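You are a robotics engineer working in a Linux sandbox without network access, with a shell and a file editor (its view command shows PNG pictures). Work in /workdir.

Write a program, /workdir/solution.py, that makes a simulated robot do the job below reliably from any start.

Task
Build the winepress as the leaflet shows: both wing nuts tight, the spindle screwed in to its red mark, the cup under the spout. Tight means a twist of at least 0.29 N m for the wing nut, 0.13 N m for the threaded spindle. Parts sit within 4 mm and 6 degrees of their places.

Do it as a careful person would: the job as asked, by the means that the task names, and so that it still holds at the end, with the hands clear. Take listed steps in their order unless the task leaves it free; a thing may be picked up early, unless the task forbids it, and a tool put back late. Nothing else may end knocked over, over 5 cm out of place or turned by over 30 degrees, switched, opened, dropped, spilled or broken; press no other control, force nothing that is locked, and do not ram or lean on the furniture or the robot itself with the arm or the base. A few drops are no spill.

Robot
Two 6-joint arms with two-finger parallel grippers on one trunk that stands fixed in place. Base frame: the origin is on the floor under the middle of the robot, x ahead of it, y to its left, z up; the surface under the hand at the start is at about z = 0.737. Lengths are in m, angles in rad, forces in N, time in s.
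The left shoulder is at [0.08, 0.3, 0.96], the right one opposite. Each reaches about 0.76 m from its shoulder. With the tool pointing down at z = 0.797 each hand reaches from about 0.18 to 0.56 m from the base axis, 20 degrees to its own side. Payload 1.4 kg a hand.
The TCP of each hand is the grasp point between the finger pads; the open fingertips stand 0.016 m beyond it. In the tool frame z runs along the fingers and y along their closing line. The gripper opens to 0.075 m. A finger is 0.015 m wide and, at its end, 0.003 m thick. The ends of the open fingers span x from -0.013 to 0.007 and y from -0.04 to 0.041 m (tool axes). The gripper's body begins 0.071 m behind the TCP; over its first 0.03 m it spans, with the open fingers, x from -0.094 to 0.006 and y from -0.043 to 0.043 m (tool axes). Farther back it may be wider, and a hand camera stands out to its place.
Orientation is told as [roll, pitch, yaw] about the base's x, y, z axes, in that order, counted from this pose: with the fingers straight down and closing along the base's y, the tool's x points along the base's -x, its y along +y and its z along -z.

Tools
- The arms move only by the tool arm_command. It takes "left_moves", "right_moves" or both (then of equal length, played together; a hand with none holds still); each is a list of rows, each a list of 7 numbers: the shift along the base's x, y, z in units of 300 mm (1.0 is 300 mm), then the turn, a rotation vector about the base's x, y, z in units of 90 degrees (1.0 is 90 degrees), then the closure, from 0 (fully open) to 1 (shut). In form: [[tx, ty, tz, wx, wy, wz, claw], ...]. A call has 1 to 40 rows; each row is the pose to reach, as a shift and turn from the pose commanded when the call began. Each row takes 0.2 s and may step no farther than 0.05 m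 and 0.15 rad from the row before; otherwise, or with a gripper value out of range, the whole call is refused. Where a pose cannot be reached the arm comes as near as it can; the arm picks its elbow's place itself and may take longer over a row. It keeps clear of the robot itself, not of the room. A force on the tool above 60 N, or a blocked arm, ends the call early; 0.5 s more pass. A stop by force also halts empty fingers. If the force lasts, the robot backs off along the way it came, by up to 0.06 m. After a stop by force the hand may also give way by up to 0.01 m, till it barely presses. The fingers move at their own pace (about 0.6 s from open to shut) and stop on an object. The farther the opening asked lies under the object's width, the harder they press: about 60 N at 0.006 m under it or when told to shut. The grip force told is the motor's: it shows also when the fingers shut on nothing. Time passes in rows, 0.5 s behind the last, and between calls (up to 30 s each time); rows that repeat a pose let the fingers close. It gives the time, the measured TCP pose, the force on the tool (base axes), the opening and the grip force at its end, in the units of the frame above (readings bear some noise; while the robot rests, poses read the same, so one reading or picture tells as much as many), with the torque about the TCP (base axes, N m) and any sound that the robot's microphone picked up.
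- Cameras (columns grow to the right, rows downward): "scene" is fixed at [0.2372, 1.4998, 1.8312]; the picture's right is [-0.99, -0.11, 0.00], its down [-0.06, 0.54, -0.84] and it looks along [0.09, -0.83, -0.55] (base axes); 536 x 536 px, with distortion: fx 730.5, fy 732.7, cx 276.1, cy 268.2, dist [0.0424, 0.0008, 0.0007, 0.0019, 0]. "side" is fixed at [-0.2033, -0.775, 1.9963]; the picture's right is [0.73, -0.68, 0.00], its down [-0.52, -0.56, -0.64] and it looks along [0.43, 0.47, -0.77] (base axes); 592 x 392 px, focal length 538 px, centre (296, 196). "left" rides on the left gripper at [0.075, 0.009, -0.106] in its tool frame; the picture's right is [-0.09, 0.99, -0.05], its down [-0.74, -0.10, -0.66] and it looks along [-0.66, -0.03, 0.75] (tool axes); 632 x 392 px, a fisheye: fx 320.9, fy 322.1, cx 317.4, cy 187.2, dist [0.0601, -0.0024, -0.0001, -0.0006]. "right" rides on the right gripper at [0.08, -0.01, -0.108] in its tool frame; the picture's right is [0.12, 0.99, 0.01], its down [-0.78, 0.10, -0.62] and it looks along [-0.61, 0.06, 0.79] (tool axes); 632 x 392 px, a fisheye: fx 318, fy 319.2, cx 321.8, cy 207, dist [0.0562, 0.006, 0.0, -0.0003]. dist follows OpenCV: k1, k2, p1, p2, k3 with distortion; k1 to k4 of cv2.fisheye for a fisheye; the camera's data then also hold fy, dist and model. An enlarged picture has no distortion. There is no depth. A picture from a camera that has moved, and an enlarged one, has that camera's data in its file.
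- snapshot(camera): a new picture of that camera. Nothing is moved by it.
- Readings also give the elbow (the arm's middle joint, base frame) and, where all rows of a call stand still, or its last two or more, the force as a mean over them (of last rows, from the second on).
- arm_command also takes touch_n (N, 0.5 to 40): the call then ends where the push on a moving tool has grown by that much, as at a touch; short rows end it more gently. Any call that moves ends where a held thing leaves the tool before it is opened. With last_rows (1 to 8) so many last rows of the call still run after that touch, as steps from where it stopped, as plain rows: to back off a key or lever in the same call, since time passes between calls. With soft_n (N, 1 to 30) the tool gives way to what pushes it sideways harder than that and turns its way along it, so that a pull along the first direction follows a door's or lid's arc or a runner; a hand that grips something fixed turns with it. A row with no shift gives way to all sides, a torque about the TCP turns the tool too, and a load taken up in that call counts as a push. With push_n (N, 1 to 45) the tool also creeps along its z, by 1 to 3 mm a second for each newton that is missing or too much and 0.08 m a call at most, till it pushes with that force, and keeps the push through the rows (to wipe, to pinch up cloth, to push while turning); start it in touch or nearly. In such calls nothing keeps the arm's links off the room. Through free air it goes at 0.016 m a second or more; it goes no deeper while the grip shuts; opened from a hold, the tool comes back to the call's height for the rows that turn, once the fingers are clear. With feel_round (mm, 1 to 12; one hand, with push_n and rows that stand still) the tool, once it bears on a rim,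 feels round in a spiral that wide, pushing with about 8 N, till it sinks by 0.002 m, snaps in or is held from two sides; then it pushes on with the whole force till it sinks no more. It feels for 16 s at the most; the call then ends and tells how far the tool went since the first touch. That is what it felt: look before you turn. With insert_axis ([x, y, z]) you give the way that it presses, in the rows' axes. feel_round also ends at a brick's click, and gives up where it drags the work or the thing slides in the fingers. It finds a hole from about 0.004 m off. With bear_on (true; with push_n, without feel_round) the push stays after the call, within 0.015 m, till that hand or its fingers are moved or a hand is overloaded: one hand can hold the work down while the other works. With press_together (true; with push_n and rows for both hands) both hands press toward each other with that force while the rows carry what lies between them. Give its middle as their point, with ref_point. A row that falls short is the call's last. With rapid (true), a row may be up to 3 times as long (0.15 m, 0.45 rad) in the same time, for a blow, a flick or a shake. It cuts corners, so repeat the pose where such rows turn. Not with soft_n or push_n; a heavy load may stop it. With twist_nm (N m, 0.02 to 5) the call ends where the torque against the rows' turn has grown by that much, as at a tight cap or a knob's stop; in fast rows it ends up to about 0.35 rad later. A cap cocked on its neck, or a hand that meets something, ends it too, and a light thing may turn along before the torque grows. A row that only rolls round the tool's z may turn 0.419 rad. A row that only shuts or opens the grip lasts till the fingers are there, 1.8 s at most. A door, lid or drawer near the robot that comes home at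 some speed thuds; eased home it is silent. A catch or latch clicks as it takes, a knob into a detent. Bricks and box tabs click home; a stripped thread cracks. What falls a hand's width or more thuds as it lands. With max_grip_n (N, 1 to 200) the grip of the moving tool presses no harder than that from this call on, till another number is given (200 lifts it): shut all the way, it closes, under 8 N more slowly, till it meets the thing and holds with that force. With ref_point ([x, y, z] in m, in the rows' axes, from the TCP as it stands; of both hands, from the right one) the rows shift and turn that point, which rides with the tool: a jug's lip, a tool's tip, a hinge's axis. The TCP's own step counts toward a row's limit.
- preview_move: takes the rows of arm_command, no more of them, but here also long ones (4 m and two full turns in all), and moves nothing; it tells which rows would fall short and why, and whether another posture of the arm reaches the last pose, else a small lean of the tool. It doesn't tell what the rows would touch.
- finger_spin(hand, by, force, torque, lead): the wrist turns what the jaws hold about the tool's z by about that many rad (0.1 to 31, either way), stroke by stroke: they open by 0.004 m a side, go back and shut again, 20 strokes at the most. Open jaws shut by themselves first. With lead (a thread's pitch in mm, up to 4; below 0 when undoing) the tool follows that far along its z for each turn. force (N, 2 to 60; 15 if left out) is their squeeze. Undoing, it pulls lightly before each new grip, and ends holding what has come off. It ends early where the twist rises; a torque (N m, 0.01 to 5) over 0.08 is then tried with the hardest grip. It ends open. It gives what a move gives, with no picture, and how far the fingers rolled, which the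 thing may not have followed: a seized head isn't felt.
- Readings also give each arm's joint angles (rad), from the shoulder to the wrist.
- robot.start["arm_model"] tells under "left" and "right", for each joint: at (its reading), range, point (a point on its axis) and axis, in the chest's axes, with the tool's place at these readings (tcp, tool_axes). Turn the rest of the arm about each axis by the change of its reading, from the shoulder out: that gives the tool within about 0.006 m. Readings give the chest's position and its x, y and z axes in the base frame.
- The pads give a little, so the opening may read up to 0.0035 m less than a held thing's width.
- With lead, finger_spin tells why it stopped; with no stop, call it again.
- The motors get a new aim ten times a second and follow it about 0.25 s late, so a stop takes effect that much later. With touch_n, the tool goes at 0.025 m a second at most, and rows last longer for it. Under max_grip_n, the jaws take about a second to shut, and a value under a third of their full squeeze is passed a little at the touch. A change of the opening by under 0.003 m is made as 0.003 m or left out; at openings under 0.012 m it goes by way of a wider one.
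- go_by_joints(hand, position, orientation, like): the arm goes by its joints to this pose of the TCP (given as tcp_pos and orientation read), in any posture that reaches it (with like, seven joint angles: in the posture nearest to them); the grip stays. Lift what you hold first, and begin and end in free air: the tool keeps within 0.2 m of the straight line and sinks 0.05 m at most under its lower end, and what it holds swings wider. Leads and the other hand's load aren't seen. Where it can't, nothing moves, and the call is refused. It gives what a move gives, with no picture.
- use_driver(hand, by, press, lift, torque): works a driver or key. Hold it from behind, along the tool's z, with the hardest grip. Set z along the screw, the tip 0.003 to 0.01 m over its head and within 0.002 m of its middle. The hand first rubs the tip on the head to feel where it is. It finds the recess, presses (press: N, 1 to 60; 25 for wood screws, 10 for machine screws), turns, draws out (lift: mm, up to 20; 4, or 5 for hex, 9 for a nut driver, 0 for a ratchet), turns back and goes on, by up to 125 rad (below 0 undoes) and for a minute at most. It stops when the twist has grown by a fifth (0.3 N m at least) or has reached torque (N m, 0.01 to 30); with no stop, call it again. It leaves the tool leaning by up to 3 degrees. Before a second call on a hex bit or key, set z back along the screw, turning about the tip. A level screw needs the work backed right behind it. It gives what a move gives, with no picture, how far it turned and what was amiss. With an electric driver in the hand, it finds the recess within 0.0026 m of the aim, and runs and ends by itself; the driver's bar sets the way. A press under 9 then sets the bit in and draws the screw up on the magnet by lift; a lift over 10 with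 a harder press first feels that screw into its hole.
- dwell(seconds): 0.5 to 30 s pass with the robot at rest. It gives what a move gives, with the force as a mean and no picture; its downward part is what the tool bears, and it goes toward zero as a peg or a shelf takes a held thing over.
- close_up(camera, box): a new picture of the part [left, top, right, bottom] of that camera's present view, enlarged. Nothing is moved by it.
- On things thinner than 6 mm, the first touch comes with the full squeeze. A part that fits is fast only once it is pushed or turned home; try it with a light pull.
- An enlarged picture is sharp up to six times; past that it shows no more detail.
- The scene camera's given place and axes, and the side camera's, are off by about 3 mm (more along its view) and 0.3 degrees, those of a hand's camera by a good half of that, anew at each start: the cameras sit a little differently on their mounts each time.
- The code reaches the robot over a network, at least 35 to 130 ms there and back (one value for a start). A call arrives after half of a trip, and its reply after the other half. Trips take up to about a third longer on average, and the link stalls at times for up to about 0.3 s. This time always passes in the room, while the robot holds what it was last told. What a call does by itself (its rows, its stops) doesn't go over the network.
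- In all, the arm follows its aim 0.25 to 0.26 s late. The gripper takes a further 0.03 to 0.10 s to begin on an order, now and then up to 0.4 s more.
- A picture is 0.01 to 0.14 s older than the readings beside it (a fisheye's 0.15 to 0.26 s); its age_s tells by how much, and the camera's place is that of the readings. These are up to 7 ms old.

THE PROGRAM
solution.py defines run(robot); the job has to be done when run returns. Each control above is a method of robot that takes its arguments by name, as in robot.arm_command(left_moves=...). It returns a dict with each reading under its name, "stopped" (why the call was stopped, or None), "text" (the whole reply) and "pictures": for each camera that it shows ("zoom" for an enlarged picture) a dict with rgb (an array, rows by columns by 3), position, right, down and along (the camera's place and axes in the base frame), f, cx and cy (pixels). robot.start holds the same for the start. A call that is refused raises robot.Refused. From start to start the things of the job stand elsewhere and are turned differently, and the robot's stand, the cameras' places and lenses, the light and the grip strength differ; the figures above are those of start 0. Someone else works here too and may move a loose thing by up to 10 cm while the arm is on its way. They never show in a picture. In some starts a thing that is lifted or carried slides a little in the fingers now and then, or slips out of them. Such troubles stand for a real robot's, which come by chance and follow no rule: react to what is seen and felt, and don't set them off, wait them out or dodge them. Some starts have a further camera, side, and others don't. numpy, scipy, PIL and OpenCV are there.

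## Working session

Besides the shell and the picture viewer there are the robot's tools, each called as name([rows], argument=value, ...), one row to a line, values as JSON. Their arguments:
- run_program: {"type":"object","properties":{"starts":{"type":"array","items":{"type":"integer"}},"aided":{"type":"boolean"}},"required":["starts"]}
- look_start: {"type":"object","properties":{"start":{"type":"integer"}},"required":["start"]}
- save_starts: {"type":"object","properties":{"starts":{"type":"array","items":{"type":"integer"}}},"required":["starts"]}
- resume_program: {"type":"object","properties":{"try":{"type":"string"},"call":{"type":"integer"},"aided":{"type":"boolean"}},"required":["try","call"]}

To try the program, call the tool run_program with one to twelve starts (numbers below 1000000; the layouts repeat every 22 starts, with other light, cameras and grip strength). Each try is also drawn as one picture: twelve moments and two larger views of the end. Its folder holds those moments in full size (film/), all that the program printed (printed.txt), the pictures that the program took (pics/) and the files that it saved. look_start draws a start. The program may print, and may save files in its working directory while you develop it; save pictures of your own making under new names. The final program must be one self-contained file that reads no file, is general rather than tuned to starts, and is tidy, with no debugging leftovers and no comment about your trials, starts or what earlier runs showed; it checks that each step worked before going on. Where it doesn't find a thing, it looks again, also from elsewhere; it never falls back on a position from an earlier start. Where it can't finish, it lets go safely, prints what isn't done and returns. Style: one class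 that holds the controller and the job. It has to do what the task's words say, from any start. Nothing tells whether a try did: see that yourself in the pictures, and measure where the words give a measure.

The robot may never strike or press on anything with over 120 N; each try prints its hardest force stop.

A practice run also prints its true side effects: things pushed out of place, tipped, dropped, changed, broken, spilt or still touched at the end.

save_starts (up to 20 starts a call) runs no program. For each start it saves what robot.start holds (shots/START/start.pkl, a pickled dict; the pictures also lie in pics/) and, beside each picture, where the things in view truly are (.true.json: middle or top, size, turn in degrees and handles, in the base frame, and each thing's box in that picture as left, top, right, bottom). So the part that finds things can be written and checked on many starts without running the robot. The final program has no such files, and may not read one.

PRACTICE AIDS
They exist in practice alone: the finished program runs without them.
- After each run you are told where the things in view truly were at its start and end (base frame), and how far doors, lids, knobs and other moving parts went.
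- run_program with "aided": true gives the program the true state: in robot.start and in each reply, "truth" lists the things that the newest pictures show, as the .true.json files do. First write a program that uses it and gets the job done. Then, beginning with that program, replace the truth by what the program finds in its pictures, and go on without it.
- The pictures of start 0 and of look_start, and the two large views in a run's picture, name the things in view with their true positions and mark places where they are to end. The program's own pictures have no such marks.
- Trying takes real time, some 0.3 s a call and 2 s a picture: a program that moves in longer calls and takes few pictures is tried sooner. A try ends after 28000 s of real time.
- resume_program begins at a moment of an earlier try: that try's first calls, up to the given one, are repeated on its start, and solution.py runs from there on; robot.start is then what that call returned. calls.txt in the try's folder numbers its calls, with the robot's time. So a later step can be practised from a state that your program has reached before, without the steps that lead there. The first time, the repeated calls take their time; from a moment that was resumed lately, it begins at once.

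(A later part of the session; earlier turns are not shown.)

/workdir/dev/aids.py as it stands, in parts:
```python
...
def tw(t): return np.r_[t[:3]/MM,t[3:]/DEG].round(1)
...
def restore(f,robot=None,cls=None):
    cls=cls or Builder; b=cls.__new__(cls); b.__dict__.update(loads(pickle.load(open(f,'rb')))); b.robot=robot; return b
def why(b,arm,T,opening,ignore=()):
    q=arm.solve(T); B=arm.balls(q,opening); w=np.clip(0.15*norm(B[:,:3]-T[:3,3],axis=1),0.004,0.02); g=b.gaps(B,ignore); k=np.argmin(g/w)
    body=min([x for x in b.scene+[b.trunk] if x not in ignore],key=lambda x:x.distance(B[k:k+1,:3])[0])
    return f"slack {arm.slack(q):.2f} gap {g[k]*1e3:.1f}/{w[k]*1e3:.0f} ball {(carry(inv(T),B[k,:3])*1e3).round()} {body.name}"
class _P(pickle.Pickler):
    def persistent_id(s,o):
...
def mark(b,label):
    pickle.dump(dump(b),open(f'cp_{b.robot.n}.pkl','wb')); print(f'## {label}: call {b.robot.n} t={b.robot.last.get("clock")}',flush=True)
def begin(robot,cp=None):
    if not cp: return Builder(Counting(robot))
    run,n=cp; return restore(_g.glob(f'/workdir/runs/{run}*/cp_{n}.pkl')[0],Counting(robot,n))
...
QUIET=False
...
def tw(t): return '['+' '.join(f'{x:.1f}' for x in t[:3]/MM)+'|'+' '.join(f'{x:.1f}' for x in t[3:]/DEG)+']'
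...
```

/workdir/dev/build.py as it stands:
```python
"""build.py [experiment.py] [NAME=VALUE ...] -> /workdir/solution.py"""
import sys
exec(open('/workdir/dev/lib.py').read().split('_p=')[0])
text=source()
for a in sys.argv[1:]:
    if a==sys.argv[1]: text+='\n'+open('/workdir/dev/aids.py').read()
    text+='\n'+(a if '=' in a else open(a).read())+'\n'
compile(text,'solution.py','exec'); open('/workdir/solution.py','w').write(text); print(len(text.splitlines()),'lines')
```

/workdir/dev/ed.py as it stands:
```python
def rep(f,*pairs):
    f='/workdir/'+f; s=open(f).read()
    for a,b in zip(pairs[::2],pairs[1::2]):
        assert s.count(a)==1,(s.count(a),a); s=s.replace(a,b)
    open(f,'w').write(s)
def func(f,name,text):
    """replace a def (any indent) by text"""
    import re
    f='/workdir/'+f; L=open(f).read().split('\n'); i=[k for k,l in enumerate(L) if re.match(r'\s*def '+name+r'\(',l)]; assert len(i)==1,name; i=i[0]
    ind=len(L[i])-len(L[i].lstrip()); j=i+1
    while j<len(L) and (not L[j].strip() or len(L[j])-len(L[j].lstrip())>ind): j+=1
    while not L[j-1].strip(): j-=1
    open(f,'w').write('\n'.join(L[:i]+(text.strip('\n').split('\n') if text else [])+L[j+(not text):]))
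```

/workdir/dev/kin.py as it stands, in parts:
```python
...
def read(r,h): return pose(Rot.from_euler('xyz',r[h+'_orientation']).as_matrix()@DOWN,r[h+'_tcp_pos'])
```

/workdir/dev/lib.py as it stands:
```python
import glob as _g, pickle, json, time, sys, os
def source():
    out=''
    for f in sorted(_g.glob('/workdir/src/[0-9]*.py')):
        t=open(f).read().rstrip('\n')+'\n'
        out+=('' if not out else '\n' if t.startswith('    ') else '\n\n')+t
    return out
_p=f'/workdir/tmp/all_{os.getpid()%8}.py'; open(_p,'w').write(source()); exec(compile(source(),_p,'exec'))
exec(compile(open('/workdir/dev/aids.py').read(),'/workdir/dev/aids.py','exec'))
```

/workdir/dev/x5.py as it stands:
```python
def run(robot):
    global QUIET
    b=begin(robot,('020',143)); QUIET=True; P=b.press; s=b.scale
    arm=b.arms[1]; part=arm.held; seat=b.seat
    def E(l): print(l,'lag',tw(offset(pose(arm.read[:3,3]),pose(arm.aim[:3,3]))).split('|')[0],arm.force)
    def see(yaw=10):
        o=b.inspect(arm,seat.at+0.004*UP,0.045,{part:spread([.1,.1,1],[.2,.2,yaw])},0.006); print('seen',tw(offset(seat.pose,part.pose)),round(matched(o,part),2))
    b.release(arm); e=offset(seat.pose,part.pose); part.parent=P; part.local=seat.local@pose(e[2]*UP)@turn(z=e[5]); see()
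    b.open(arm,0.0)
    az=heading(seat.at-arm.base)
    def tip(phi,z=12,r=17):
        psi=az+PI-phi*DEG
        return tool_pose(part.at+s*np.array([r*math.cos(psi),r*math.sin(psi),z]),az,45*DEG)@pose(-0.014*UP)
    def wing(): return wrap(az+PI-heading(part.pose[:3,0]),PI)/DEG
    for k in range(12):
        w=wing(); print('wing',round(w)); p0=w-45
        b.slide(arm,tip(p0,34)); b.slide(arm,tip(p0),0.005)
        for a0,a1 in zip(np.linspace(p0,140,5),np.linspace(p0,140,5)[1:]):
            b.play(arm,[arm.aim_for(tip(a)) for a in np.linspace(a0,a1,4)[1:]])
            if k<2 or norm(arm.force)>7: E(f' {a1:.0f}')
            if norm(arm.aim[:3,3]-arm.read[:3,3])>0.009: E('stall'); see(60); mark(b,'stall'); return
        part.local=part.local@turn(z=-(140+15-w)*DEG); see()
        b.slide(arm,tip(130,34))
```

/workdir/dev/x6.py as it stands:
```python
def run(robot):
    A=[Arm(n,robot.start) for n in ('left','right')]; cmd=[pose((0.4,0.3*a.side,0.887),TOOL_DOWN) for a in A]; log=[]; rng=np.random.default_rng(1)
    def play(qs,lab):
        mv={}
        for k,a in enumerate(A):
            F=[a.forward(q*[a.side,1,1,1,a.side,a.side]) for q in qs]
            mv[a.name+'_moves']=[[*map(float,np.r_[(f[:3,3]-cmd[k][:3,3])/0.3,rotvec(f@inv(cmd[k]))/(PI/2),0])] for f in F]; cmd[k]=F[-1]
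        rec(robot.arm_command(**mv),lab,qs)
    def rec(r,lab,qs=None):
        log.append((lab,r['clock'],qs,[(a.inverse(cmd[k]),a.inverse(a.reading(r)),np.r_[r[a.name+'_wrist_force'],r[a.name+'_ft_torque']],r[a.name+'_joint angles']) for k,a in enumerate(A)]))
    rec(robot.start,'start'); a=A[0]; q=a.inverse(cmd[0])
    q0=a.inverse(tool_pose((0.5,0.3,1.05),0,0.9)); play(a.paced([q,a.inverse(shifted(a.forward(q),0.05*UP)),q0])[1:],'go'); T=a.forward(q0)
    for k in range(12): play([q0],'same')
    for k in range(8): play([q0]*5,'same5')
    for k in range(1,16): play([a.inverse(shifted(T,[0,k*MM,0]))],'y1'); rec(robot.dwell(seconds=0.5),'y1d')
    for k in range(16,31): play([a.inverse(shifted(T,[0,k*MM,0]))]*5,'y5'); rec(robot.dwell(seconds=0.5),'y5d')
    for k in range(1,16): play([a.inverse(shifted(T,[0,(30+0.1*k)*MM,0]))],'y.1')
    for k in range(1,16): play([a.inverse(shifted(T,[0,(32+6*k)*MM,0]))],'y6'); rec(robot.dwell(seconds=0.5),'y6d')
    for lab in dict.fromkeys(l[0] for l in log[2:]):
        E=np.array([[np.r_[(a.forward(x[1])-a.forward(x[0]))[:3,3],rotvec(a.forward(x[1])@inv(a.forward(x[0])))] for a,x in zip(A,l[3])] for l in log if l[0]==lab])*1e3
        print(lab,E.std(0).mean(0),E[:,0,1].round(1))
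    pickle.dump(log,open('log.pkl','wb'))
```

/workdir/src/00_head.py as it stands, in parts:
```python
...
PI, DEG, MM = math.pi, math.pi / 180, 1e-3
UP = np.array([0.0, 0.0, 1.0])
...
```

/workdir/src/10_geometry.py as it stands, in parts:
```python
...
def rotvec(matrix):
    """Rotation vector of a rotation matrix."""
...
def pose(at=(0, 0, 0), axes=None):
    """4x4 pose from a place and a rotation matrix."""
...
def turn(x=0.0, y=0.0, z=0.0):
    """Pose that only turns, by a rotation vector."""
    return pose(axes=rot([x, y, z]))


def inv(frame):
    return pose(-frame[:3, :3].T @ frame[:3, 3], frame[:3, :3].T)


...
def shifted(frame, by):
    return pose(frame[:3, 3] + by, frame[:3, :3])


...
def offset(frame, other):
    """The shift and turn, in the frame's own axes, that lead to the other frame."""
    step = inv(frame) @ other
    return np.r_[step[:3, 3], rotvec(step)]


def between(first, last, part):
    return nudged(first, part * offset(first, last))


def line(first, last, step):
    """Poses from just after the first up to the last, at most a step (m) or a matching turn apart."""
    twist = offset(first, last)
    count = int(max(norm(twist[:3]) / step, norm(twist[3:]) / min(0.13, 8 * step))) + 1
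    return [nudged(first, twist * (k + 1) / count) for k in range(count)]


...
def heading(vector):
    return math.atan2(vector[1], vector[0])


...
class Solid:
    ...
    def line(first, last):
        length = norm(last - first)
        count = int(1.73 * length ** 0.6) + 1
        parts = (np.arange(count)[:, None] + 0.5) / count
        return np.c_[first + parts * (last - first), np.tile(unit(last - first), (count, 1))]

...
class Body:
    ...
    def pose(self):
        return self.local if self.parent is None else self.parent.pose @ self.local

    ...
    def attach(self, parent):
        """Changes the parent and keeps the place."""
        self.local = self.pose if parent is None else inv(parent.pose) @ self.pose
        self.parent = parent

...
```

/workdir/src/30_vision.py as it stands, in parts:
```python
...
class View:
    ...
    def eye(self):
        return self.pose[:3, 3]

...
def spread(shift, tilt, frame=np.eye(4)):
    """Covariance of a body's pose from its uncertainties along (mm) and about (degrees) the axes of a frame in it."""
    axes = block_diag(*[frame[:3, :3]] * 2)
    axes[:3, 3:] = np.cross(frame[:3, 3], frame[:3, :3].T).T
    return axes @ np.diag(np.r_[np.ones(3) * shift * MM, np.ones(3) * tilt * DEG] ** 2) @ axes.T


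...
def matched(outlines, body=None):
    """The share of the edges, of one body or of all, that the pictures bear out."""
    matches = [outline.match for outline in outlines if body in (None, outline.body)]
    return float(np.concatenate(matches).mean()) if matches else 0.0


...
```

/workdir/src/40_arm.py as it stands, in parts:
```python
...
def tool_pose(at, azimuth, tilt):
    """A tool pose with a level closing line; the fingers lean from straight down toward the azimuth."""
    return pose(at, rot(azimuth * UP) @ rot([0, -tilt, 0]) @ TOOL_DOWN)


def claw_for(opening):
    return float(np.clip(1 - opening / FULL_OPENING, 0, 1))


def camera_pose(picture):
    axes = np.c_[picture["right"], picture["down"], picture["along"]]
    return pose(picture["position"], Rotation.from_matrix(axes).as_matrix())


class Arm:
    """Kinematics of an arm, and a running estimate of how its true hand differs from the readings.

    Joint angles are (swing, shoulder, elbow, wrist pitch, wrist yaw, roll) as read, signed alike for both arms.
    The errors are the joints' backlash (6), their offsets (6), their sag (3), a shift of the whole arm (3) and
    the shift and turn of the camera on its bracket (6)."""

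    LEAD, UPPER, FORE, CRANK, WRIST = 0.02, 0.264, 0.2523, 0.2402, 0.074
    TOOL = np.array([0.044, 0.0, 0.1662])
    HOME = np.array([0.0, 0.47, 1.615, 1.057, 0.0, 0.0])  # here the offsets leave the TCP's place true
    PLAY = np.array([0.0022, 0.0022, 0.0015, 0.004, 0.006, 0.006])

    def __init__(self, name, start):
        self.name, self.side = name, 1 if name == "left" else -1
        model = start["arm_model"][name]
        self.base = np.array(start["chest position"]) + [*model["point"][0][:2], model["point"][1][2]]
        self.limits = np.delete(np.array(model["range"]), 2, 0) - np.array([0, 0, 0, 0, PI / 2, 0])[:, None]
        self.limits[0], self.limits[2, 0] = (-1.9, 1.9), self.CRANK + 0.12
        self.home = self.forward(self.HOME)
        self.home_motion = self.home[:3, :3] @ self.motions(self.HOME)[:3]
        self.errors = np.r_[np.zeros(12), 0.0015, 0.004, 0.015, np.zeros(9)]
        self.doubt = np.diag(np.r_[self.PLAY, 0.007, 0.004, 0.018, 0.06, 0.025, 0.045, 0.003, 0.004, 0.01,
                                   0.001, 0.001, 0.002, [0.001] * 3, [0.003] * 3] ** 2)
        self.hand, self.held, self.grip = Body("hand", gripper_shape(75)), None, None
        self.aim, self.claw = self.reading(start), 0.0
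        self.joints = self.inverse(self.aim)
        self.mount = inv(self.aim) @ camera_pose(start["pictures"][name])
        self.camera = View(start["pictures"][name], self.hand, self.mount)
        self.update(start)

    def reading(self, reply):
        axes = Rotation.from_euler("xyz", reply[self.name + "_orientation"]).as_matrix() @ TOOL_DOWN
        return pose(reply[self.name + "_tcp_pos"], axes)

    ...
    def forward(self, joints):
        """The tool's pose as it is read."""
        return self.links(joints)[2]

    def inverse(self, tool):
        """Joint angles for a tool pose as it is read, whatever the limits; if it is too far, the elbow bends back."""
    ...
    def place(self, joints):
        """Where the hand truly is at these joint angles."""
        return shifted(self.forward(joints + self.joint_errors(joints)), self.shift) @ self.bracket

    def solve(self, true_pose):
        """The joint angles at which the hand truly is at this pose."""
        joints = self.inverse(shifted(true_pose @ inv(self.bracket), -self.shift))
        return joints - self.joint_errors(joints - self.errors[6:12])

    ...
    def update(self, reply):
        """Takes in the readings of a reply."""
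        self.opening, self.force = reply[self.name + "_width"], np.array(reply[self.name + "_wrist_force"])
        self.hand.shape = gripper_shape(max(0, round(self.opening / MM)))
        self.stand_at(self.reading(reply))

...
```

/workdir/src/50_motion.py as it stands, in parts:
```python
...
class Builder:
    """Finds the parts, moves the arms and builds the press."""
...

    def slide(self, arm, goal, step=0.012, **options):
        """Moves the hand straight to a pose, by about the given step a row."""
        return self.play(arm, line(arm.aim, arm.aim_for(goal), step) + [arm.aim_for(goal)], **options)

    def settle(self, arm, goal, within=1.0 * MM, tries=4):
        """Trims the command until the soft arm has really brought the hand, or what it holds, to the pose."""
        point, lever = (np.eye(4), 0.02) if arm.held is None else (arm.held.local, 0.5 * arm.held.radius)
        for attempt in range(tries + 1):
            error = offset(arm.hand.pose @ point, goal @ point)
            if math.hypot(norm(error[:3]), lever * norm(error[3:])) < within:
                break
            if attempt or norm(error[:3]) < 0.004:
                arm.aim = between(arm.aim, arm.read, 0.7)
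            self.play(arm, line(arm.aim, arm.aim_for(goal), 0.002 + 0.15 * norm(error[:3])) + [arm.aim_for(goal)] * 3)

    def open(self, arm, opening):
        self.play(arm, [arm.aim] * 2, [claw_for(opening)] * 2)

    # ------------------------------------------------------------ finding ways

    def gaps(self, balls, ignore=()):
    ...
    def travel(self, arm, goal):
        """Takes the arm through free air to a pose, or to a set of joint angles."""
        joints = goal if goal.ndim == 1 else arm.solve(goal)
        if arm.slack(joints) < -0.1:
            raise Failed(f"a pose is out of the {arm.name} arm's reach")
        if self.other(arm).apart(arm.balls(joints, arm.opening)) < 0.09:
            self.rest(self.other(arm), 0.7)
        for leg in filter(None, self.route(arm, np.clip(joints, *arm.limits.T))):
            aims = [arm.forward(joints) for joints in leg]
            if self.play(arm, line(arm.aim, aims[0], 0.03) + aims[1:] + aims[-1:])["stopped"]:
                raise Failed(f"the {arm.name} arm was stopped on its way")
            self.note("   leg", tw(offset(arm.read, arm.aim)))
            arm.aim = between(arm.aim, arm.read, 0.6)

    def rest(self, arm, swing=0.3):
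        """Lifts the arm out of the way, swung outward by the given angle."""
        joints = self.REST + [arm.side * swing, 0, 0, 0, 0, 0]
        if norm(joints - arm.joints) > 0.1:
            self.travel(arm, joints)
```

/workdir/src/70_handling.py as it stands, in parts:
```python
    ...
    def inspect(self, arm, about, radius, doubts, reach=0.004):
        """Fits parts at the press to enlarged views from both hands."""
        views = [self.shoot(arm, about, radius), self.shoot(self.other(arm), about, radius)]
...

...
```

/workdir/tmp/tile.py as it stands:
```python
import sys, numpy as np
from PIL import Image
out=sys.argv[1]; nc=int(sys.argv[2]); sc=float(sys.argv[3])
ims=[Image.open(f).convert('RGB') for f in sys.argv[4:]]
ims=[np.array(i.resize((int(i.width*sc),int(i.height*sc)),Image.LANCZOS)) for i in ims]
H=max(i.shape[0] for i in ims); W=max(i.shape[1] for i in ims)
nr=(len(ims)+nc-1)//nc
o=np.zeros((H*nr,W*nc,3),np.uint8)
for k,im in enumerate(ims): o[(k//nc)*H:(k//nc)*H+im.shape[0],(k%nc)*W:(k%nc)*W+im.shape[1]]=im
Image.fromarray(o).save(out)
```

```bash
cd /workdir
python3 - <<'EOF'
exec(open('/workdir/dev/ed.py').read())
rep('src/40_arm.py',
"""    PLAY = np.array([0.0022, 0.0022, 0.0015, 0.004, 0.006, 0.006])
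""","""    PLAY = np.array([0.0022, 0.0022, 0.0015, 0.004, 0.006, 0.006])
    FRICTION = np.array([0.001, 0.004, 0.0015, 0.011, 0.007, 0.009])  # how far each joint trails its command
""",
"""        self.aim, self.claw = self.reading(start), 0.0
        self.joints = self.inverse(self.aim)
        self.mount = inv(self.aim) @ camera_pose(start["pictures"][name])
""","""        self.aim = self.joints = self.inverse(self.reading(start))
        self.lead, self.droop, self.claw = np.zeros(6), np.array([0, -0.005, 0.018, -0.018, 0, 0]), 0.0
        self.command = self.forward(self.aim - self.droop)
        self.mount = inv(self.reading(start)) @ camera_pose(start["pictures"][name])
""")
func('src/40_arm.py','aim_for','''
    def commands(self, route):
        """The poses to command, a row each, so that the soft and sticky joints follow a route of joint angles."""
        poses = [self.command]
        for joints in route:
            self.lead, self.aim = np.clip(self.lead + 5 * (joints - self.aim), -self.FRICTION, self.FRICTION), joints
            poses += line(poses[-1], self.forward(np.clip(joints + self.lead - self.droop, *self.limits.T)), 0.048)
        return poses[1:]

    def trim(self, share):
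        """Puts a share of the way that the joints are off their aim down to their droop."""
        miss = share * (self.joints - self.aim)
        self.droop, self.aim = self.droop + miss, self.aim + miss

    @property
    def lag(self):
        """From where the hand is to where it is meant to be."""
        return (self.forward(self.aim) - self.read)[:3, 3]
''')
rep('src/10_geometry.py',"min(0.13, 8 * step)","min(0.145, 8 * step)")
func('src/50_motion.py','play','''
    def play(self, arm, route, **options):
        """Takes the arm through joint angles, a row each. Returns the last reply."""
        poses = arm.commands(route)
        while poses:
            turns = [rotvec(command @ inv(arm.command)) for command in poses[:40]]
            count = next((k + 1 for k, vector in enumerate(turns) if norm(vector) > 2.7), len(turns))
            rows = [[*(command - arm.command)[:3, 3] / 0.3, *vector / (PI / 2), arm.claw]
                    for command, vector in zip(poses[:count], turns)]
            reply = self.robot.arm_command(**{arm.name + "_moves": np.array(rows).tolist()}, **options)
            arm.update(reply)
            arm.command, poses = poses[count - 1], poses[count:]
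            if reply["stopped"] or f"row {count} " in reply["text"]:  # the last row fell short
                arm.command, arm.aim, poses = arm.read, arm.joints, []
        return reply
''')
func('src/50_motion.py','slide','''
    def slide(self, arm, goal, step=0.012, **options):
        """Moves the hand straight to a pose, by about the given step a row."""
        return self.play(arm, map(arm.solve, line(arm.place(arm.aim), goal, step) + [goal]), **options)
''')
func('src/50_motion.py','settle','''
    def settle(self, arm, goal, within=1.0 * MM, tries=4):
        """Brings the hand, or what it holds, to a pose in free air as exactly as the joints allow."""
        point, lever = (np.eye(4), 0.02) if arm.held is None else (arm.held.local, 0.5 * arm.held.radius)
        for _ in range(tries):
            error = offset(arm.hand.pose @ point, goal @ point)
            if math.hypot(norm(error[:3]), lever * norm(error[3:])) < within:
                break
            arm.trim(0.8)
            self.slide(arm, goal, 0.002 + 0.15 * norm(error[:3]))
''')
func('src/50_motion.py','open','''
    def open(self, arm, opening):
        arm.claw = claw_for(opening)
        self.play(arm, [arm.aim] * 2)
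''')
rep('src/50_motion.py',
"""            aims = [arm.forward(joints) for joints in leg]
            if self.play(arm, line(arm.aim, aims[0], 0.03) + aims[1:] + aims[-1:])["stopped"]:
""","""            if self.play(arm, leg + leg[-1:])["stopped"]:
""",
"""            self.note("   leg", tw(offset(arm.read, arm.aim)))
            arm.aim = between(arm.aim, arm.read, 0.6)
""","""            self.note("   leg", arm.lag / MM)
            arm.trim(0.5)
""")
rep('dev/aids.py',"b.robot=robot; return b\n","""b.robot=robot
    for a in b.arms:
        if a.aim.ndim==2:
            a.aim=a.inverse(a.aim); a.lead=np.zeros(6); a.droop=np.array([0,-6,22,-21,0,0])*1e-3; a.command=a.forward(a.aim-a.droop)
    return b
""")
EOF
cat > dev/x4.py <<'EOF'
def run(robot):
    b=begin(robot); Builder.note=lambda *a,**k:0; a=b.arms[0]
    for arm in b.arms: b.slide(arm, shifted(arm.hand.pose, 0.07 * UP), 0.03); b.rest(arm,0.7)
    for mode in 'ABCD':
        rng=np.random.default_rng(0); R=[]; t=b.robot.last['clock']
        for n in range(9):
            G=tool_pose(rng.uniform([.45,-.02,1.02],[.58,.1,1.04]),rng.uniform(-.9,.3),rng.uniform(.85,1.1)); tip=inv(G)@pose(G[:3,3]-0.06*UP)
            b.travel(a,shifted(G,0.012*UP)); E=[offset(a.hand.pose@tip,shifted(G,0.012*UP)@tip)]
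            b.slide(a,G,0.004); E.append(offset(a.hand.pose@tip,G@tip))
            for it in range(3):
                a.trim(0.5 if mode=='B' else 0.85)
                if mode in 'AB': b.slide(a,G,0.002)
                if mode=='C':
                    Jm=np.array([((a.place(a.aim+1e-4*np.eye(6)[j])-a.place(a.aim))@tip)[:3,3]/1e-4 for j in range(3)]).T
                    b.play(a,[a.aim+np.r_[np.linalg.solve(Jm,((G-a.place(a.aim))@tip)[:3,3]),0,0,0]]*2)
                if mode=='D': b.play(a,[a.solve(shifted(G,x*MM*UP)) for x in (5,5,4,3,2,1,0,0)])
                E.append(offset(a.hand.pose@tip,G@tip))
            a.trim(0.4); G=shifted(G,-0.006*UP); b.slide(a,G,0.0015); E.append(offset(a.hand.pose@tip,G@tip)); R.append(E)
        R=np.array(R); print(mode,'xy',np.sqrt((R[...,:2]**2).sum(-1).mean(0))*1e3,'z',np.sqrt((R[...,2]**2).mean(0))*1e3,'deg',np.sqrt((R[...,3:]**2).sum(-1).mean(0))/DEG,round(b.robot.last['clock']-t),a.droop*1e3)
EOF
python3 dev/build.py dev/x4.py
```

```text
1552 lines
```

run_program(starts=[13])

```text
start 13: the program ran to its end; ended at 338 s after 220 calls; force stops 0; side effects: none; picture: runs/024_start13/film.png
truly, at the start (base frame, m): slotted foot ring middle [0.658, -0.249, 0.75], turned 41.0 degrees; beech stave middle [0.344, 0.292, 0.783], turned -180.0 degrees; beech stave middle [0.344, 0.248, 0.783], turned -180.0 degrees; beech stave middle [0.344, 0.204, 0.783], turned -180.0 degrees; beech stave middle [0.345, 0.161, 0.783], turned -180.0 degrees; beech stave middle [0.345, 0.117, 0.783], turned -180.0 degrees; beech stave middle [0.402, 0.292, 0.783], turned -180.0 degrees; beech stave middle [0.402, 0.248, 0.783], turned -180.0 degrees; beech stave middle [0.403, 0.205, 0.783], turned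 -180.0 degrees; beech stave middle [0.403, 0.161, 0.783], turned -3.0 degrees; beech stave middle [0.403, 0.117, 0.783], turned -180.0 degrees; grooved top ring middle [0.592, 0.184, 0.749], turned -30.0 degrees; pressing plate middle [0.546, 0.364, 0.77], turned 73.0 degrees; cross beam middle [0.459, -0.326, 0.753], turned -115.0 degrees; juice cup middle [0.3, -0.005, 0.762], turned -94.0 degrees; wing nut middle [0.313, -0.228, 0.748], turned -15.0 degrees
truly, at the end (base frame, m): slotted foot ring middle [0.658, -0.249, 0.75], turned 41.0 degrees; beech stave middle [0.344, 0.292, 0.783], turned -180.0 degrees; beech stave middle [0.344, 0.248, 0.783], turned -180.0 degrees; beech stave middle [0.344, 0.204, 0.783], turned -180.0 degrees; beech stave middle [0.345, 0.161, 0.783], turned -180.0 degrees; beech stave middle [0.345, 0.117, 0.783], turned -180.0 degrees; beech stave middle [0.402, 0.292, 0.783], turned -180.0 degrees; beech stave middle [0.402, 0.248, 0.783], turned -180.0 degrees; beech stave middle [0.403, 0.205, 0.783], turned -180.0 degrees; beech stave middle [0.403, 0.161, 0.783], turned -3.0 degrees; beech stave middle [0.403, 0.117, 0.783], turned -180.0 degrees; grooved top ring middle [0.592, 0.184, 0.749], turned -30.0 degrees; pressing plate middle [0.546, 0.364, 0.77], turned 73.0 degrees; cross beam middle [0.459, -0.326, 0.753], turned -115.0 degrees; juice cup middle [0.3, -0.005, 0.762], turned -94.0 degrees; wing nut middle [0.313, -0.228, 0.748], turned -15.0 degrees
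A xy [1.75 1.42 1.26 1.25 1.67 1.27] z [2.3  2.09 1.7  1.83 1.93 2.43] deg [0.42 0.28 0.29 0.38 0.37 0.3 ] 78 [  0.35  -5.63  20.71 -20.96  -0.58  -0.16]
B xy [1.26 0.92 0.71 0.84 1.37 1.08] z [1.64 1.09 0.79 1.05 1.04 1.42] deg [0.48 0.25 0.22 0.22 0.28 0.2 ] 73 [ -1.68  -5.2   25.32 -23.77  -0.23  -0.67]
C xy [2.26 1.35 1.55 0.78 0.74 1.47] z [1.32 1.01 1.39 0.97 0.62 0.88] deg [0.58 0.26 0.31 0.33 0.31 0.33] 73 [ -3.22  -8.02  30.04 -28.03  -5.29   0.47]
D xy [1.65 1.32 1.32 1.36 1.44 0.79] z [1.36 1.19 1.29 1.91 1.46 1.34] deg [0.47 0.35 0.3  0.32 0.22 0.18] 106 [ -1.47  -6.9   28.06 -22.87  -1.23   0.25]
```

```bash
cd /workdir && python3 - <<'EOF'
exec(open('/workdir/dev/ed.py').read())
rep('src/50_motion.py',"arm.trim(0.8)","arm.trim(0.85 if norm(arm.lag) > 0.003 else 0.5)")
rep('dev/x5.py',"tw(offset(pose(arm.read[:3,3]),pose(arm.aim[:3,3]))).split('|')[0]","arm.lag/MM","arm.aim_for","arm.solve","norm(arm.aim[:3,3]-arm.read[:3,3])>0.009","norm(arm.lag)>0.007",
"b.slide(arm,tip(p0,34));","b.slide(arm,tip(p0,34)); arm.trim(0.4 if k else 0.9);")
EOF
python3 dev/build.py dev/xs.py dev/x5.py
```

```text
1614 lines
```

resume_program(try="020_start13", call=143)

```text
start 13: the program ran to its end; ended at 216 s after 10 calls; force stops 0; side effects: winepress nut0 is still touched; picture: runs/025_start13/film.png
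truly, at the start (base frame, m): slotted foot ring middle [0.658, -0.249, 0.75], turned 41.0 degrees; beech stave middle [0.344, 0.292, 0.783], turned -180.0 degrees; beech stave middle [0.344, 0.248, 0.783], turned -180.0 degrees; beech stave middle [0.344, 0.204, 0.783], turned -180.0 degrees; beech stave middle [0.345, 0.161, 0.783], turned -180.0 degrees; beech stave middle [0.345, 0.117, 0.783], turned -180.0 degrees; beech stave middle [0.402, 0.292, 0.783], turned -180.0 degrees; beech stave middle [0.402, 0.248, 0.783], turned -180.0 degrees; beech stave middle [0.403, 0.205, 0.783], turned -180.0 degrees; beech stave middle [0.403, 0.161, 0.783], turned -3.0 degrees; beech stave middle [0.403, 0.117, 0.783], turned -180.0 degrees; grooved top ring middle [0.592, 0.184, 0.749], turned -30.0 degrees; pressing plate middle [0.546, 0.364, 0.77], turned 73.0 degrees; cross beam middle [0.459, -0.326, 0.753], turned -115.0 degrees; juice cup middle [0.3, -0.005, 0.762], turned -94.0 degrees; wing nut middle [0.313, -0.228, 0.748], turned -15.0 degrees
truly, at the end (base frame, m): slotted foot ring middle [0.51, -0.043, 0.81], turned 87.0 degrees; beech stave middle [0.344, 0.292, 0.783], turned -180.0 degrees; beech stave middle [0.344, 0.248, 0.783], turned -180.0 degrees; beech stave middle [0.344, 0.204, 0.783], turned -180.0 degrees; beech stave middle [0.345, 0.161, 0.783], turned -180.0 degrees; beech stave middle [0.345, 0.117, 0.783], turned -180.0 degrees; beech stave middle [0.402, 0.292, 0.783], turned -180.0 degrees; beech stave middle [0.402, 0.248, 0.783], turned -180.0 degrees; beech stave middle [0.403, 0.205, 0.783], turned -180.0 degrees; beech stave middle [0.403, 0.161, 0.783], turned -3.0 degrees; beech stave middle [0.403, 0.117, 0.783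], turned -180.0 degrees; grooved top ring middle [0.592, 0.184, 0.749], turned -30.0 degrees; pressing plate middle [0.546, 0.364, 0.77], turned 73.0 degrees; cross beam middle [0.508, -0.044, 0.934], turned -93.0 degrees; juice cup middle [0.3, -0.005, 0.762], turned -94.0 degrees; wing nut middle [0.504, -0.132, 0.954], turned 28.0 degrees
seen [-0.1 0.2 -6.2|-0.1 -0.2 -53.4] 0.5
wing -35
 -25 lag [-5.49 -1.54 -4.54] [2.4 1.1 0.7]
stall lag [-5.49 -1.54 -4.54] [2.4 1.1 0.7]
seen [-0.2 0.5 -6.1|-0.4 -0.4 -81.4] 0.59
## stall: call 153 t=215.4
```

```bash
cd /workdir && python3 - <<'EOF'
exec(open('/workdir/dev/ed.py').read())
rep('dev/x5.py',"norm(arm.lag)>0.007","norm(arm.lag)>0.018","b.slide(arm,tip(p0),0.005)","b.slide(arm,tip(p0),0.005); k<2 and E('in')")
EOF
python3 dev/build.py dev/xs.py dev/x5.py
```

```text
1614 lines
```

resume_program(try="020_start13", call=143)

```text
start 13: the program ran to its end; ended at 219 s after 13 calls; force stops 0; side effects: winepress nut0 is still touched; picture: runs/026_start13/film.png
truly, at the start (base frame, m): slotted foot ring middle [0.658, -0.249, 0.75], turned 41.0 degrees; beech stave middle [0.344, 0.292, 0.783], turned -180.0 degrees; beech stave middle [0.344, 0.248, 0.783], turned -180.0 degrees; beech stave middle [0.344, 0.204, 0.783], turned -180.0 degrees; beech stave middle [0.345, 0.161, 0.783], turned -180.0 degrees; beech stave middle [0.345, 0.117, 0.783], turned -180.0 degrees; beech stave middle [0.402, 0.292, 0.783], turned -180.0 degrees; beech stave middle [0.402, 0.248, 0.783], turned -180.0 degrees; beech stave middle [0.403, 0.205, 0.783], turned -180.0 degrees; beech stave middle [0.403, 0.161, 0.783], turned -3.0 degrees; beech stave middle [0.403, 0.117, 0.783], turned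 -180.0 degrees; grooved top ring middle [0.592, 0.184, 0.749], turned -30.0 degrees; pressing plate middle [0.546, 0.364, 0.77], turned 73.0 degrees; cross beam middle [0.459, -0.326, 0.753], turned -115.0 degrees; juice cup middle [0.3, -0.005, 0.762], turned -94.0 degrees; wing nut middle [0.313, -0.228, 0.748], turned -15.0 degrees
truly, at the end (base frame, m): slotted foot ring middle [0.51, -0.043, 0.81], turned 87.0 degrees; beech stave middle [0.344, 0.292, 0.783], turned -180.0 degrees; beech stave middle [0.344, 0.248, 0.783], turned -180.0 degrees; beech stave middle [0.344, 0.204, 0.783], turned -180.0 degrees; beech stave middle [0.345, 0.161, 0.783], turned -180.0 degrees; beech stave middle [0.345, 0.117, 0.783], turned -180.0 degrees; beech stave middle [0.402, 0.292, 0.783], turned -180.0 degrees; beech stave middle [0.402, 0.248, 0.783], turned -180.0 degrees; beech stave middle [0.403, 0.205, 0.783], turned -180.0 degrees; beech stave middle [0.403, 0.161, 0.783], turned -3.0 degrees; beech stave middle [0.403, 0.117, 0.783], turned -180.0 degrees; grooved top ring middle [0.592, 0.184, 0.749], turned -30.0 degrees; pressing plate middle [0.546, 0.364, 0.77], turned 73.0 degrees; cross beam middle [0.508, -0.044, 0.934], turned -93.0 degrees; juice cup middle [0.3, -0.005, 0.762], turned -94.0 degrees; wing nut middle [0.504, -0.132, 0.954], turned -46.0 degrees
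seen [-0.1 0.2 -6.2|-0.1 -0.2 -53.4] 0.5
wing -35
in lag [-4.47 -0.88 -4.67] [-0.1 -0.7  3.3]
 -25 lag [-6.2  -1.65 -5.26] [2.8 1.  0.8]
 30 lag [-6.11  4.17 -4.01] [-2.5 -3.1  1.3]
 85 lag [ 1.22 10.83 -1.98] [-7.9 -5.9  9.2]
 140 lag [15.02 11.46 -1.38] [-16.1  -6.1  19.4]
stall lag [15.02 11.46 -1.38] [-16.1  -6.1  19.4]
seen [-0.1 0.2 -6.1|-0.2 -0.3 -35.2] 0.33
## stall: call 156 t=219.2
```

```bash
cd /workdir && python3 tmp/tile.py tmp/m1.png 4 0.5 $(ls runs/025_start13/pics/*.png | tail -2) $(ls runs/026_start13/pics/*.png | tail -2)
```

```text
(no output)
```

View /workdir/tmp/m1.png

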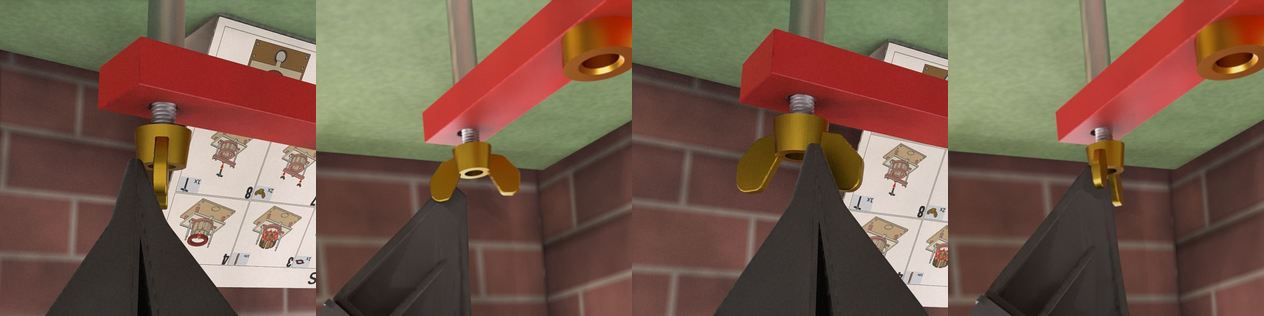

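```bash
cd /workdir
cat > dev/x5.py <<'EOF'
def run(robot):
    global QUIET
    b=begin(robot,('020',143)); QUIET=True; P=b.press; s=b.scale
    arm=b.arms[1]; part=arm.held; seat=b.seat
    def tq(): return (np.array(b.robot.last[arm.name+'_ft_torque'])+np.cross(arm.hand.at-seat.at,arm.force))[2]
    def see(yaw=10):
        o=b.inspect(arm,seat.at+0.004*UP,0.045,{part:spread([.1,.1,1],[.2,.2,yaw])},0.006); print('seen',tw(offset(seat.pose,part.pose)),round(matched(o,part),2))
    e=offset(seat.pose,part.pose); part.parent=P; part.local=seat.local@pose(e[2]*UP)@turn(z=e[5]); arm.held=None
    b.open(arm,0.056); az=heading(seat.at-arm.base); lo,hi=az-45*DEG,az+58*DEG
    def tool(a,hub): return tool_pose(part.at+s*(9 if hub else 16)*UP,a,70*DEG)@pose(-0.011*UP)
    now=heading(arm.hand.pose[:3,2])
    for k in range(24):
        w=heading(part.pose[:3,0]); n=math.floor((hi-w)/(PI/2)); a0=w+n*PI/2; hub=n%2==0
        b.play(arm,[arm.solve(tool(a,hub)) for a in np.linspace(now,a0,int(abs(now-a0)/0.12)+2)]); arm.trim(0.5)
        if k%3==0: see()
        b.settle(arm,tool(a0,hub),2*MM,2); b.open(arm,(16 if hub else 41.6)*s-0.012); t0=tq(); h0=heading(arm.hand.pose[:3,2])
        part.attach(arm.hand)
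        r=b.play(arm,[arm.solve(shifted(tool(a,hub),-0.001*UP)) for a in np.linspace(a0,lo,int(abs(a0-lo)/0.08)+2)],twist_nm=0.25)
        now=heading(arm.hand.pose[:3,2]); print(k,'hub' if hub else 'tip',round(arm.opening/MM,1),f'turn {(now-h0)/DEG:.0f} tq {t0:.2f} {tq():.2f}','lag',arm.lag/MM,arm.force)
        e2=offset(seat.pose,part.pose); part.parent=P; part.local=seat.local@pose((offset(seat.pose,part.pose)[2]*0+e2[2])*UP)@turn(z=e2[5])
        if r['stopped']: see(); mark(b,'stop'); return
        b.open(arm,0.056)
EOF
python3 dev/build.py dev/xs.py dev/x5.py
```

```text
1613 lines
```

resume_program(try="020_start13", call=143)

```text
start 13: the program ran to its end; ended at 219 s after 10 calls; force stops 0; side effects: winepress nut0 is still touched; picture: runs/027_start13/film.png
truly, at the start (base frame, m): slotted foot ring middle [0.658, -0.249, 0.75], turned 41.0 degrees; beech stave middle [0.344, 0.292, 0.783], turned -180.0 degrees; beech stave middle [0.344, 0.248, 0.783], turned -180.0 degrees; beech stave middle [0.344, 0.204, 0.783], turned -180.0 degrees; beech stave middle [0.345, 0.161, 0.783], turned -180.0 degrees; beech stave middle [0.345, 0.117, 0.783], turned -180.0 degrees; beech stave middle [0.402, 0.292, 0.783], turned -180.0 degrees; beech stave middle [0.402, 0.248, 0.783], turned -180.0 degrees; beech stave middle [0.403, 0.205, 0.783], turned -180.0 degrees; beech stave middle [0.403, 0.161, 0.783], turned -3.0 degrees; beech stave middle [0.403, 0.117, 0.783], turned -180.0 degrees; grooved top ring middle [0.592, 0.184, 0.749], turned -30.0 degrees; pressing plate middle [0.546, 0.364, 0.77], turned 73.0 degrees; cross beam middle [0.459, -0.326, 0.753], turned -115.0 degrees; juice cup middle [0.3, -0.005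, 0.762], turned -94.0 degrees; wing nut middle [0.313, -0.228, 0.748], turned -15.0 degrees
truly, at the end (base frame, m): slotted foot ring middle [0.51, -0.043, 0.81], turned 87.0 degrees; beech stave middle [0.344, 0.292, 0.783], turned -180.0 degrees; beech stave middle [0.344, 0.248, 0.783], turned -180.0 degrees; beech stave middle [0.344, 0.204, 0.783], turned -180.0 degrees; beech stave middle [0.345, 0.161, 0.783], turned -180.0 degrees; beech stave middle [0.345, 0.117, 0.783], turned -180.0 degrees; beech stave middle [0.402, 0.292, 0.783], turned -180.0 degrees; beech stave middle [0.402, 0.248, 0.783], turned -180.0 degrees; beech stave middle [0.403, 0.205, 0.783], turned -180.0 degrees; beech stave middle [0.403, 0.161, 0.783], turned -3.0 degrees; beech stave middle [0.403, 0.117, 0.783], turned -180.0 degrees; grooved top ring middle [0.592, 0.184, 0.749], turned -30.0 degrees; pressing plate middle [0.546, 0.364, 0.77], turned 73.0 degrees; cross beam middle [0.508, -0.044, 0.934], turned -93.0 degrees; juice cup middle [0.3, -0.005, 0.762], turned -94.0 degrees; wing nut middle [0.504, -0.132, 0.954], turned -12.0 degrees
seen [-0.0 0.2 -6.7|-0.2 -0.1 -48.5] 0.58
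  [151 stopped in row 19 (right hand): the torque grew by the amount asked; =m]
0 hub 16.0 turn -73 tq 0.03 -0.05 lag [0. 0. 0.] [1.4 0.4 1.4]
seen [-0.1 0.2 -6.0|0.1 -0.2 -120.6] 0.6
## stop: call 153 t=218.6
```

```bash
cd /workdir && python3 - <<'EOF'
s=open('dev/x5.py').read()
i=s.index("        r=b.play(arm,[arm.solve(shifted(tool(a,hub),-0.001"); 
s=s[:i]+'''        A=np.linspace(a0,lo,int(abs(a0-lo)/0.27)+2); T=[]; F=[]; stop=False
        for x0,x1 in zip(A,A[1:]):
            b.play(arm,[arm.solve(shifted(tool(a,hub),-0.001*UP)) for a in np.linspace(x0,x1,4)[1:]])
            T.append(f'{tq()*100:.0f}/{rotvec(arm.forward(arm.aim)@inv(arm.read))[2]/DEG:.1f}'); F.append(norm(arm.force))
            if tq()>0.3 or tq()<-0.3: stop=True; break
        now=heading(arm.hand.pose[:3,2]); print(k,b.robot.n,'hub' if hub else 'tip',round(arm.opening/MM,1),f'turn {(now-h0)/DEG:.0f} tq {t0*100:.0f}',*T,f'F {max(F):.0f}')
        part.local=part.local@turn(z=now-h0)@pose((now-h0)/2/PI*0.00125*UP)
        if stop: see(); mark(b,'stop'); return
        b.open(arm,0.056)
'''
s=s.replace("        part.attach(arm.hand)\n","")
open('dev/x5.py','w').write(s)
EOF
python3 dev/build.py dev/xs.py dev/x5.py
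```

```text
1616 lines
```

resume_program(try="020_start13", call=143)

```text
start 13: the program ran to its end; ended at 593 s after 281 calls; force stops 0; side effects: the hand isn't clear of winepress beam; picture: runs/028_start13/film.png
truly, at the start (base frame, m): slotted foot ring middle [0.658, -0.249, 0.75], turned 41.0 degrees; beech stave middle [0.344, 0.292, 0.783], turned -180.0 degrees; beech stave middle [0.344, 0.248, 0.783], turned -180.0 degrees; beech stave middle [0.344, 0.204, 0.783], turned -180.0 degrees; beech stave middle [0.345, 0.161, 0.783], turned -180.0 degrees; beech stave middle [0.345, 0.117, 0.783], turned -180.0 degrees; beech stave middle [0.402, 0.292, 0.783], turned -180.0 degrees; beech stave middle [0.402, 0.248, 0.783], turned -180.0 degrees; beech stave middle [0.403, 0.205, 0.783], turned -180.0 degrees; beech stave middle [0.403, 0.161, 0.783], turned -3.0 degrees; beech stave middle [0.403, 0.117, 0.783], turned -180.0 degrees; grooved top ring middle [0.592, 0.184, 0.749], turned -30.0 degrees; pressing plate middle [0.546, 0.364, 0.77], turned 73.0 degrees; cross beam middle [0.459, -0.326, 0.753], turned -115.0 degrees; juice cup middle [0.3, -0.005, 0.762], turned -94.0 degrees; wing nut middle [0.313, -0.228, 0.748], turned -15.0 degrees
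truly, at the end (base frame, m): slotted foot ring middle [0.51, -0.043, 0.81], turned 87.0 degrees; beech stave middle [0.344, 0.292, 0.783], turned -180.0 degrees; beech stave middle [0.344, 0.248, 0.783], turned -180.0 degrees; beech stave middle [0.344, 0.204, 0.783], turned -180.0 degrees; beech stave middle [0.345, 0.161, 0.783], turned -180.0 degrees; beech stave middle [0.345, 0.117, 0.783], turned -180.0 degrees; beech stave middle [0.402, 0.292, 0.783], turned -180.0 degrees; beech stave middle [0.402, 0.248, 0.783], turned -180.0 degrees; beech stave middle [0.403, 0.205, 0.783], turned -180.0 degrees; beech stave middle [0.403, 0.161, 0.783], turned -3.0 degrees; beech stave middle [0.403, 0.117, 0.783], turned -180.0 degrees; grooved top ring middle [0.592, 0.184, 0.749], turned -30.0 degrees; pressing plate middle [0.546, 0.364, 0.77], turned 73.0 degrees; cross beam middle [0.509, -0.042, 0.934], turned -93.0 degrees; juice cup middle [0.3, -0.005, 0.762], turned -94.0 degrees; wing nut middle [0.504, -0.132, 0.947], turned 62.0 degrees
seen [0.0 0.2 -6.7|-0.2 -0.1 -48.5] 0.57
0 155 hub 16.1 turn -86 tq 2 5/-1.6 5/-1.5 3/-1.1 3/-0.9 8/-1.2 9/-1.1 F 7
1 166 tip 39.3 turn -90 tq 3 7/-1.2 4/-1.1 2/-1.0 4/-0.7 4/-0.4 9/-0.4 F 3
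2 177 hub 16.1 turn -89 tq 4 7/-0.5 1/-0.8 1/-1.0 1/-0.9 6/-1.3 4/-1.0 F 6
seen [-0.0 0.2 -6.8|-0.1 0.0 55.7] 0.55
3 190 tip 39.5 turn -89 tq 3 7/-0.4 7/-0.1 5/-0.4 4/-0.5 3/-0.8 3/-1.0 F 4
4 202 hub 15.4 turn -100 tq 4 2/-0.9 3/-1.2 4/-1.2 5/-0.8 3/-0.8 8/-0.8 8/-0.6 F 4
5 213 tip 39.5 turn -89 tq 6 -1/-0.8 4/-0.5 4/-0.9 4/-0.8 6/-1.1 5/-1.1 F 9
seen [-0.0 0.6 -8.0|-0.1 0.4 139.5] 0.58
6 226 hub 15.2 turn -90 tq -0 7/-0.9 1/-0.9 1/-0.7 7/-0.9 3/-0.5 9/-1.0 F 4
7 236 tip 39.5 turn -93 tq 0 3/-0.8 1/-0.9 7/-0.9 3/-0.7 4/-0.8 5/-0.4 5/-0.6 F 4
8 247 hub 16.3 turn -89 tq -0 7/-0.3 3/-0.5 3/-0.8 -2/-1.2 4/-1.1 7/-1.5 F 8
seen [-0.1 0.7 -8.8|-0.2 -0.5 -128.8] 0.59
9 260 tip 39.5 turn -91 tq 0 8/-0.5 5/-0.8 3/-0.7 2/-0.4 7/-0.5 4/-0.6 F 4
10 272 hub 15.2 turn -94 tq 2 3/-1.0 5/-0.8 4/-0.7 8/-1.2 8/-1.2 4/-0.9 7/-1.0 F 9
11 283 tip 39.3 turn -91 tq -1 4/-0.7 5/-0.5 3/-0.5 0/-0.2 5/0.1 8/-0.0 F 5
seen [-0.2 0.9 -10.0|-0.5 -0.2 -44.2] 0.61
12 296 hub 16.0 turn -89 tq 0 3/-0.4 2/-0.8 3/-0.8 4/-0.9 5/-0.5 6/-0.9 F 5
13 307 tip 39.3 turn -91 tq -1 5/-0.1 7/-0.6 2/-0.5 5/-0.3 4/-0.6 10/-0.6 F 7
14 318 hub 16.3 turn -89 tq 5 8/-0.3 4/-0.5 1/-0.9 0/-1.3 -0/-1.1 2/-1.3 F 13
seen [-0.2 0.9 -10.8|-0.5 0.3 47.3] 0.56
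15 331 tip 39.5 turn -90 tq -1 2/-0.4 6/-0.9 4/-0.6 3/-0.9 1/-1.1 4/-1.1 F 10
16 342 hub 15.0 turn -91 tq -2 3/-1.1 1/-0.6 1/-0.8 1/-1.1 7/-0.6 5/-0.7 F 9
17 353 tip 39.5 turn -90 tq 2 8/-0.4 5/-0.5 1/-0.5 1/-0.5 4/-0.6 4/-0.4 F 6
seen [-0.2 1.0 -11.8|-0.3 0.7 132.3] 0.63
18 366 hub 15.6 turn -90 tq 0 9/-0.7 2/-1.0 2/-0.8 4/-0.7 7/-0.5 5/-0.8 F 6
19 377 tip 39.3 turn -87 tq -2 7/-0.9 3/-0.9 3/-0.7 3/-0.5 5/-0.1 3/-0.2 F 3
20 388 hub 16.1 turn -89 tq 2 3/-1.0 5/-0.6 8/-0.7 9/-0.9 13/-0.9 8/-0.9 F 7
seen [-0.3 0.9 -12.5|-0.3 -0.6 -133.0] 0.56
21 401 tip 39.5 turn -89 tq -0 4/0.1 4/-0.5 2/-0.6 2/-0.8 4/-0.2 7/-0.6 F 9
22 412 hub 15.4 turn -91 tq 7 5/-1.1 8/-0.7 0/-0.6 4/-0.6 9/-0.7 6/-0.7 F 3
23 423 tip 39.5 turn -90 tq -1 4/-0.7 7/-0.6 6/-0.5 10/-0.5 3/-0.5 5/-0.4 F 4
```

```bash
cd /workdir && cat >> dev/aids.py <<'EOF'
def resync(b,n):
    b.robot.n=n
    for a in b.arms:
        a.update(b.robot.start); a.aim=a.joints; a.command=a.forward(a.aim+a.lead-a.droop)
EOF
python3 - <<'EOF'
exec(open('/workdir/dev/ed.py').read())
rep('dev/x5.py',"arm.held=None\n","arm.held=None; resync(b,424); part.local=part.local@pose(-0.007*UP)\n","range(24)","range(8)","0.27)+2","0.14)+2","if k%3==0: see()","see(); mark(b,'s')")
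EOF
python3 dev/build.py dev/xs.py dev/x5.py
```

```text
1620 lines
```

resume_program(try="028_start13", call=424)

```text
start 13: the program ran to its end; ended at 614 s after 18 calls; force stops 0; side effects: winepress nut0 is still touched; picture: runs/029_start13/film.png
truly, at the start (base frame, m): slotted foot ring middle [0.658, -0.249, 0.75], turned 41.0 degrees; beech stave middle [0.344, 0.292, 0.783], turned -180.0 degrees; beech stave middle [0.344, 0.248, 0.783], turned -180.0 degrees; beech stave middle [0.344, 0.204, 0.783], turned -180.0 degrees; beech stave middle [0.345, 0.161, 0.783], turned -180.0 degrees; beech stave middle [0.345, 0.117, 0.783], turned -180.0 degrees; beech stave middle [0.402, 0.292, 0.783], turned -180.0 degrees; beech stave middle [0.402, 0.248, 0.783], turned -180.0 degrees; beech stave middle [0.403, 0.205, 0.783], turned -180.0 degrees; beech stave middle [0.403, 0.161, 0.783], turned -3.0 degrees; beech stave middle [0.403, 0.117, 0.783], turned -180.0 degrees; grooved top ring middle [0.592, 0.184, 0.749], turned -30.0 degrees; pressing plate middle [0.546, 0.364, 0.77], turned 73.0 degrees; cross beam middle [0.459, -0.326, 0.753], turned -115.0 degrees; juice cup middle [0.3, -0.005, 0.762], turned -94.0 degrees; wing nut middle [0.313, -0.228, 0.748], turned -15.0 degrees
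truly, at the end (base frame, m): slotted foot ring middle [0.51, -0.043, 0.81], turned 87.0 degrees; beech stave middle [0.344, 0.292, 0.783], turned -180.0 degrees; beech stave middle [0.344, 0.248, 0.783], turned -180.0 degrees; beech stave middle [0.344, 0.204, 0.783], turned -180.0 degrees; beech stave middle [0.345, 0.161, 0.783], turned -180.0 degrees; beech stave middle [0.345, 0.117, 0.783], turned -180.0 degrees; beech stave middle [0.402, 0.292, 0.783], turned -180.0 degrees; beech stave middle [0.402, 0.248, 0.783], turned -180.0 degrees; beech stave middle [0.403, 0.205, 0.783], turned -180.0 degrees; beech stave middle [0.403, 0.161, 0.783], turned -3.0 degrees; beech stave middle [0.403, 0.117, 0.783], turned -180.0 degrees; grooved top ring middle [0.592, 0.184, 0.749], turned -30.0 degrees; pressing plate middle [0.546, 0.364, 0.77], turned 73.0 degrees; cross beam middle [0.508, -0.042, 0.934], turned -93.0 degrees; juice cup middle [0.3, -0.005, 0.762], turned -94.0 degrees; wing nut middle [0.504, -0.132, 0.947], turned -8.0 degrees
seen [0.1 0.0 -12.8|-0.1 0.1 -44.8] 0.6
## s: call 428 t=597.6
0 440 hub 15.6 turn -70 tq -1 9/-0.7 4/-1.1 3/-0.7 5/-0.9 4/-0.7 4/-0.7 13/-0.6 22/-0.1 45/-0.4 F 8
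seen [0.1 0.1 -12.7|-0.0 0.1 -116.8] 0.59
## stop: call 442 t=613.4
```

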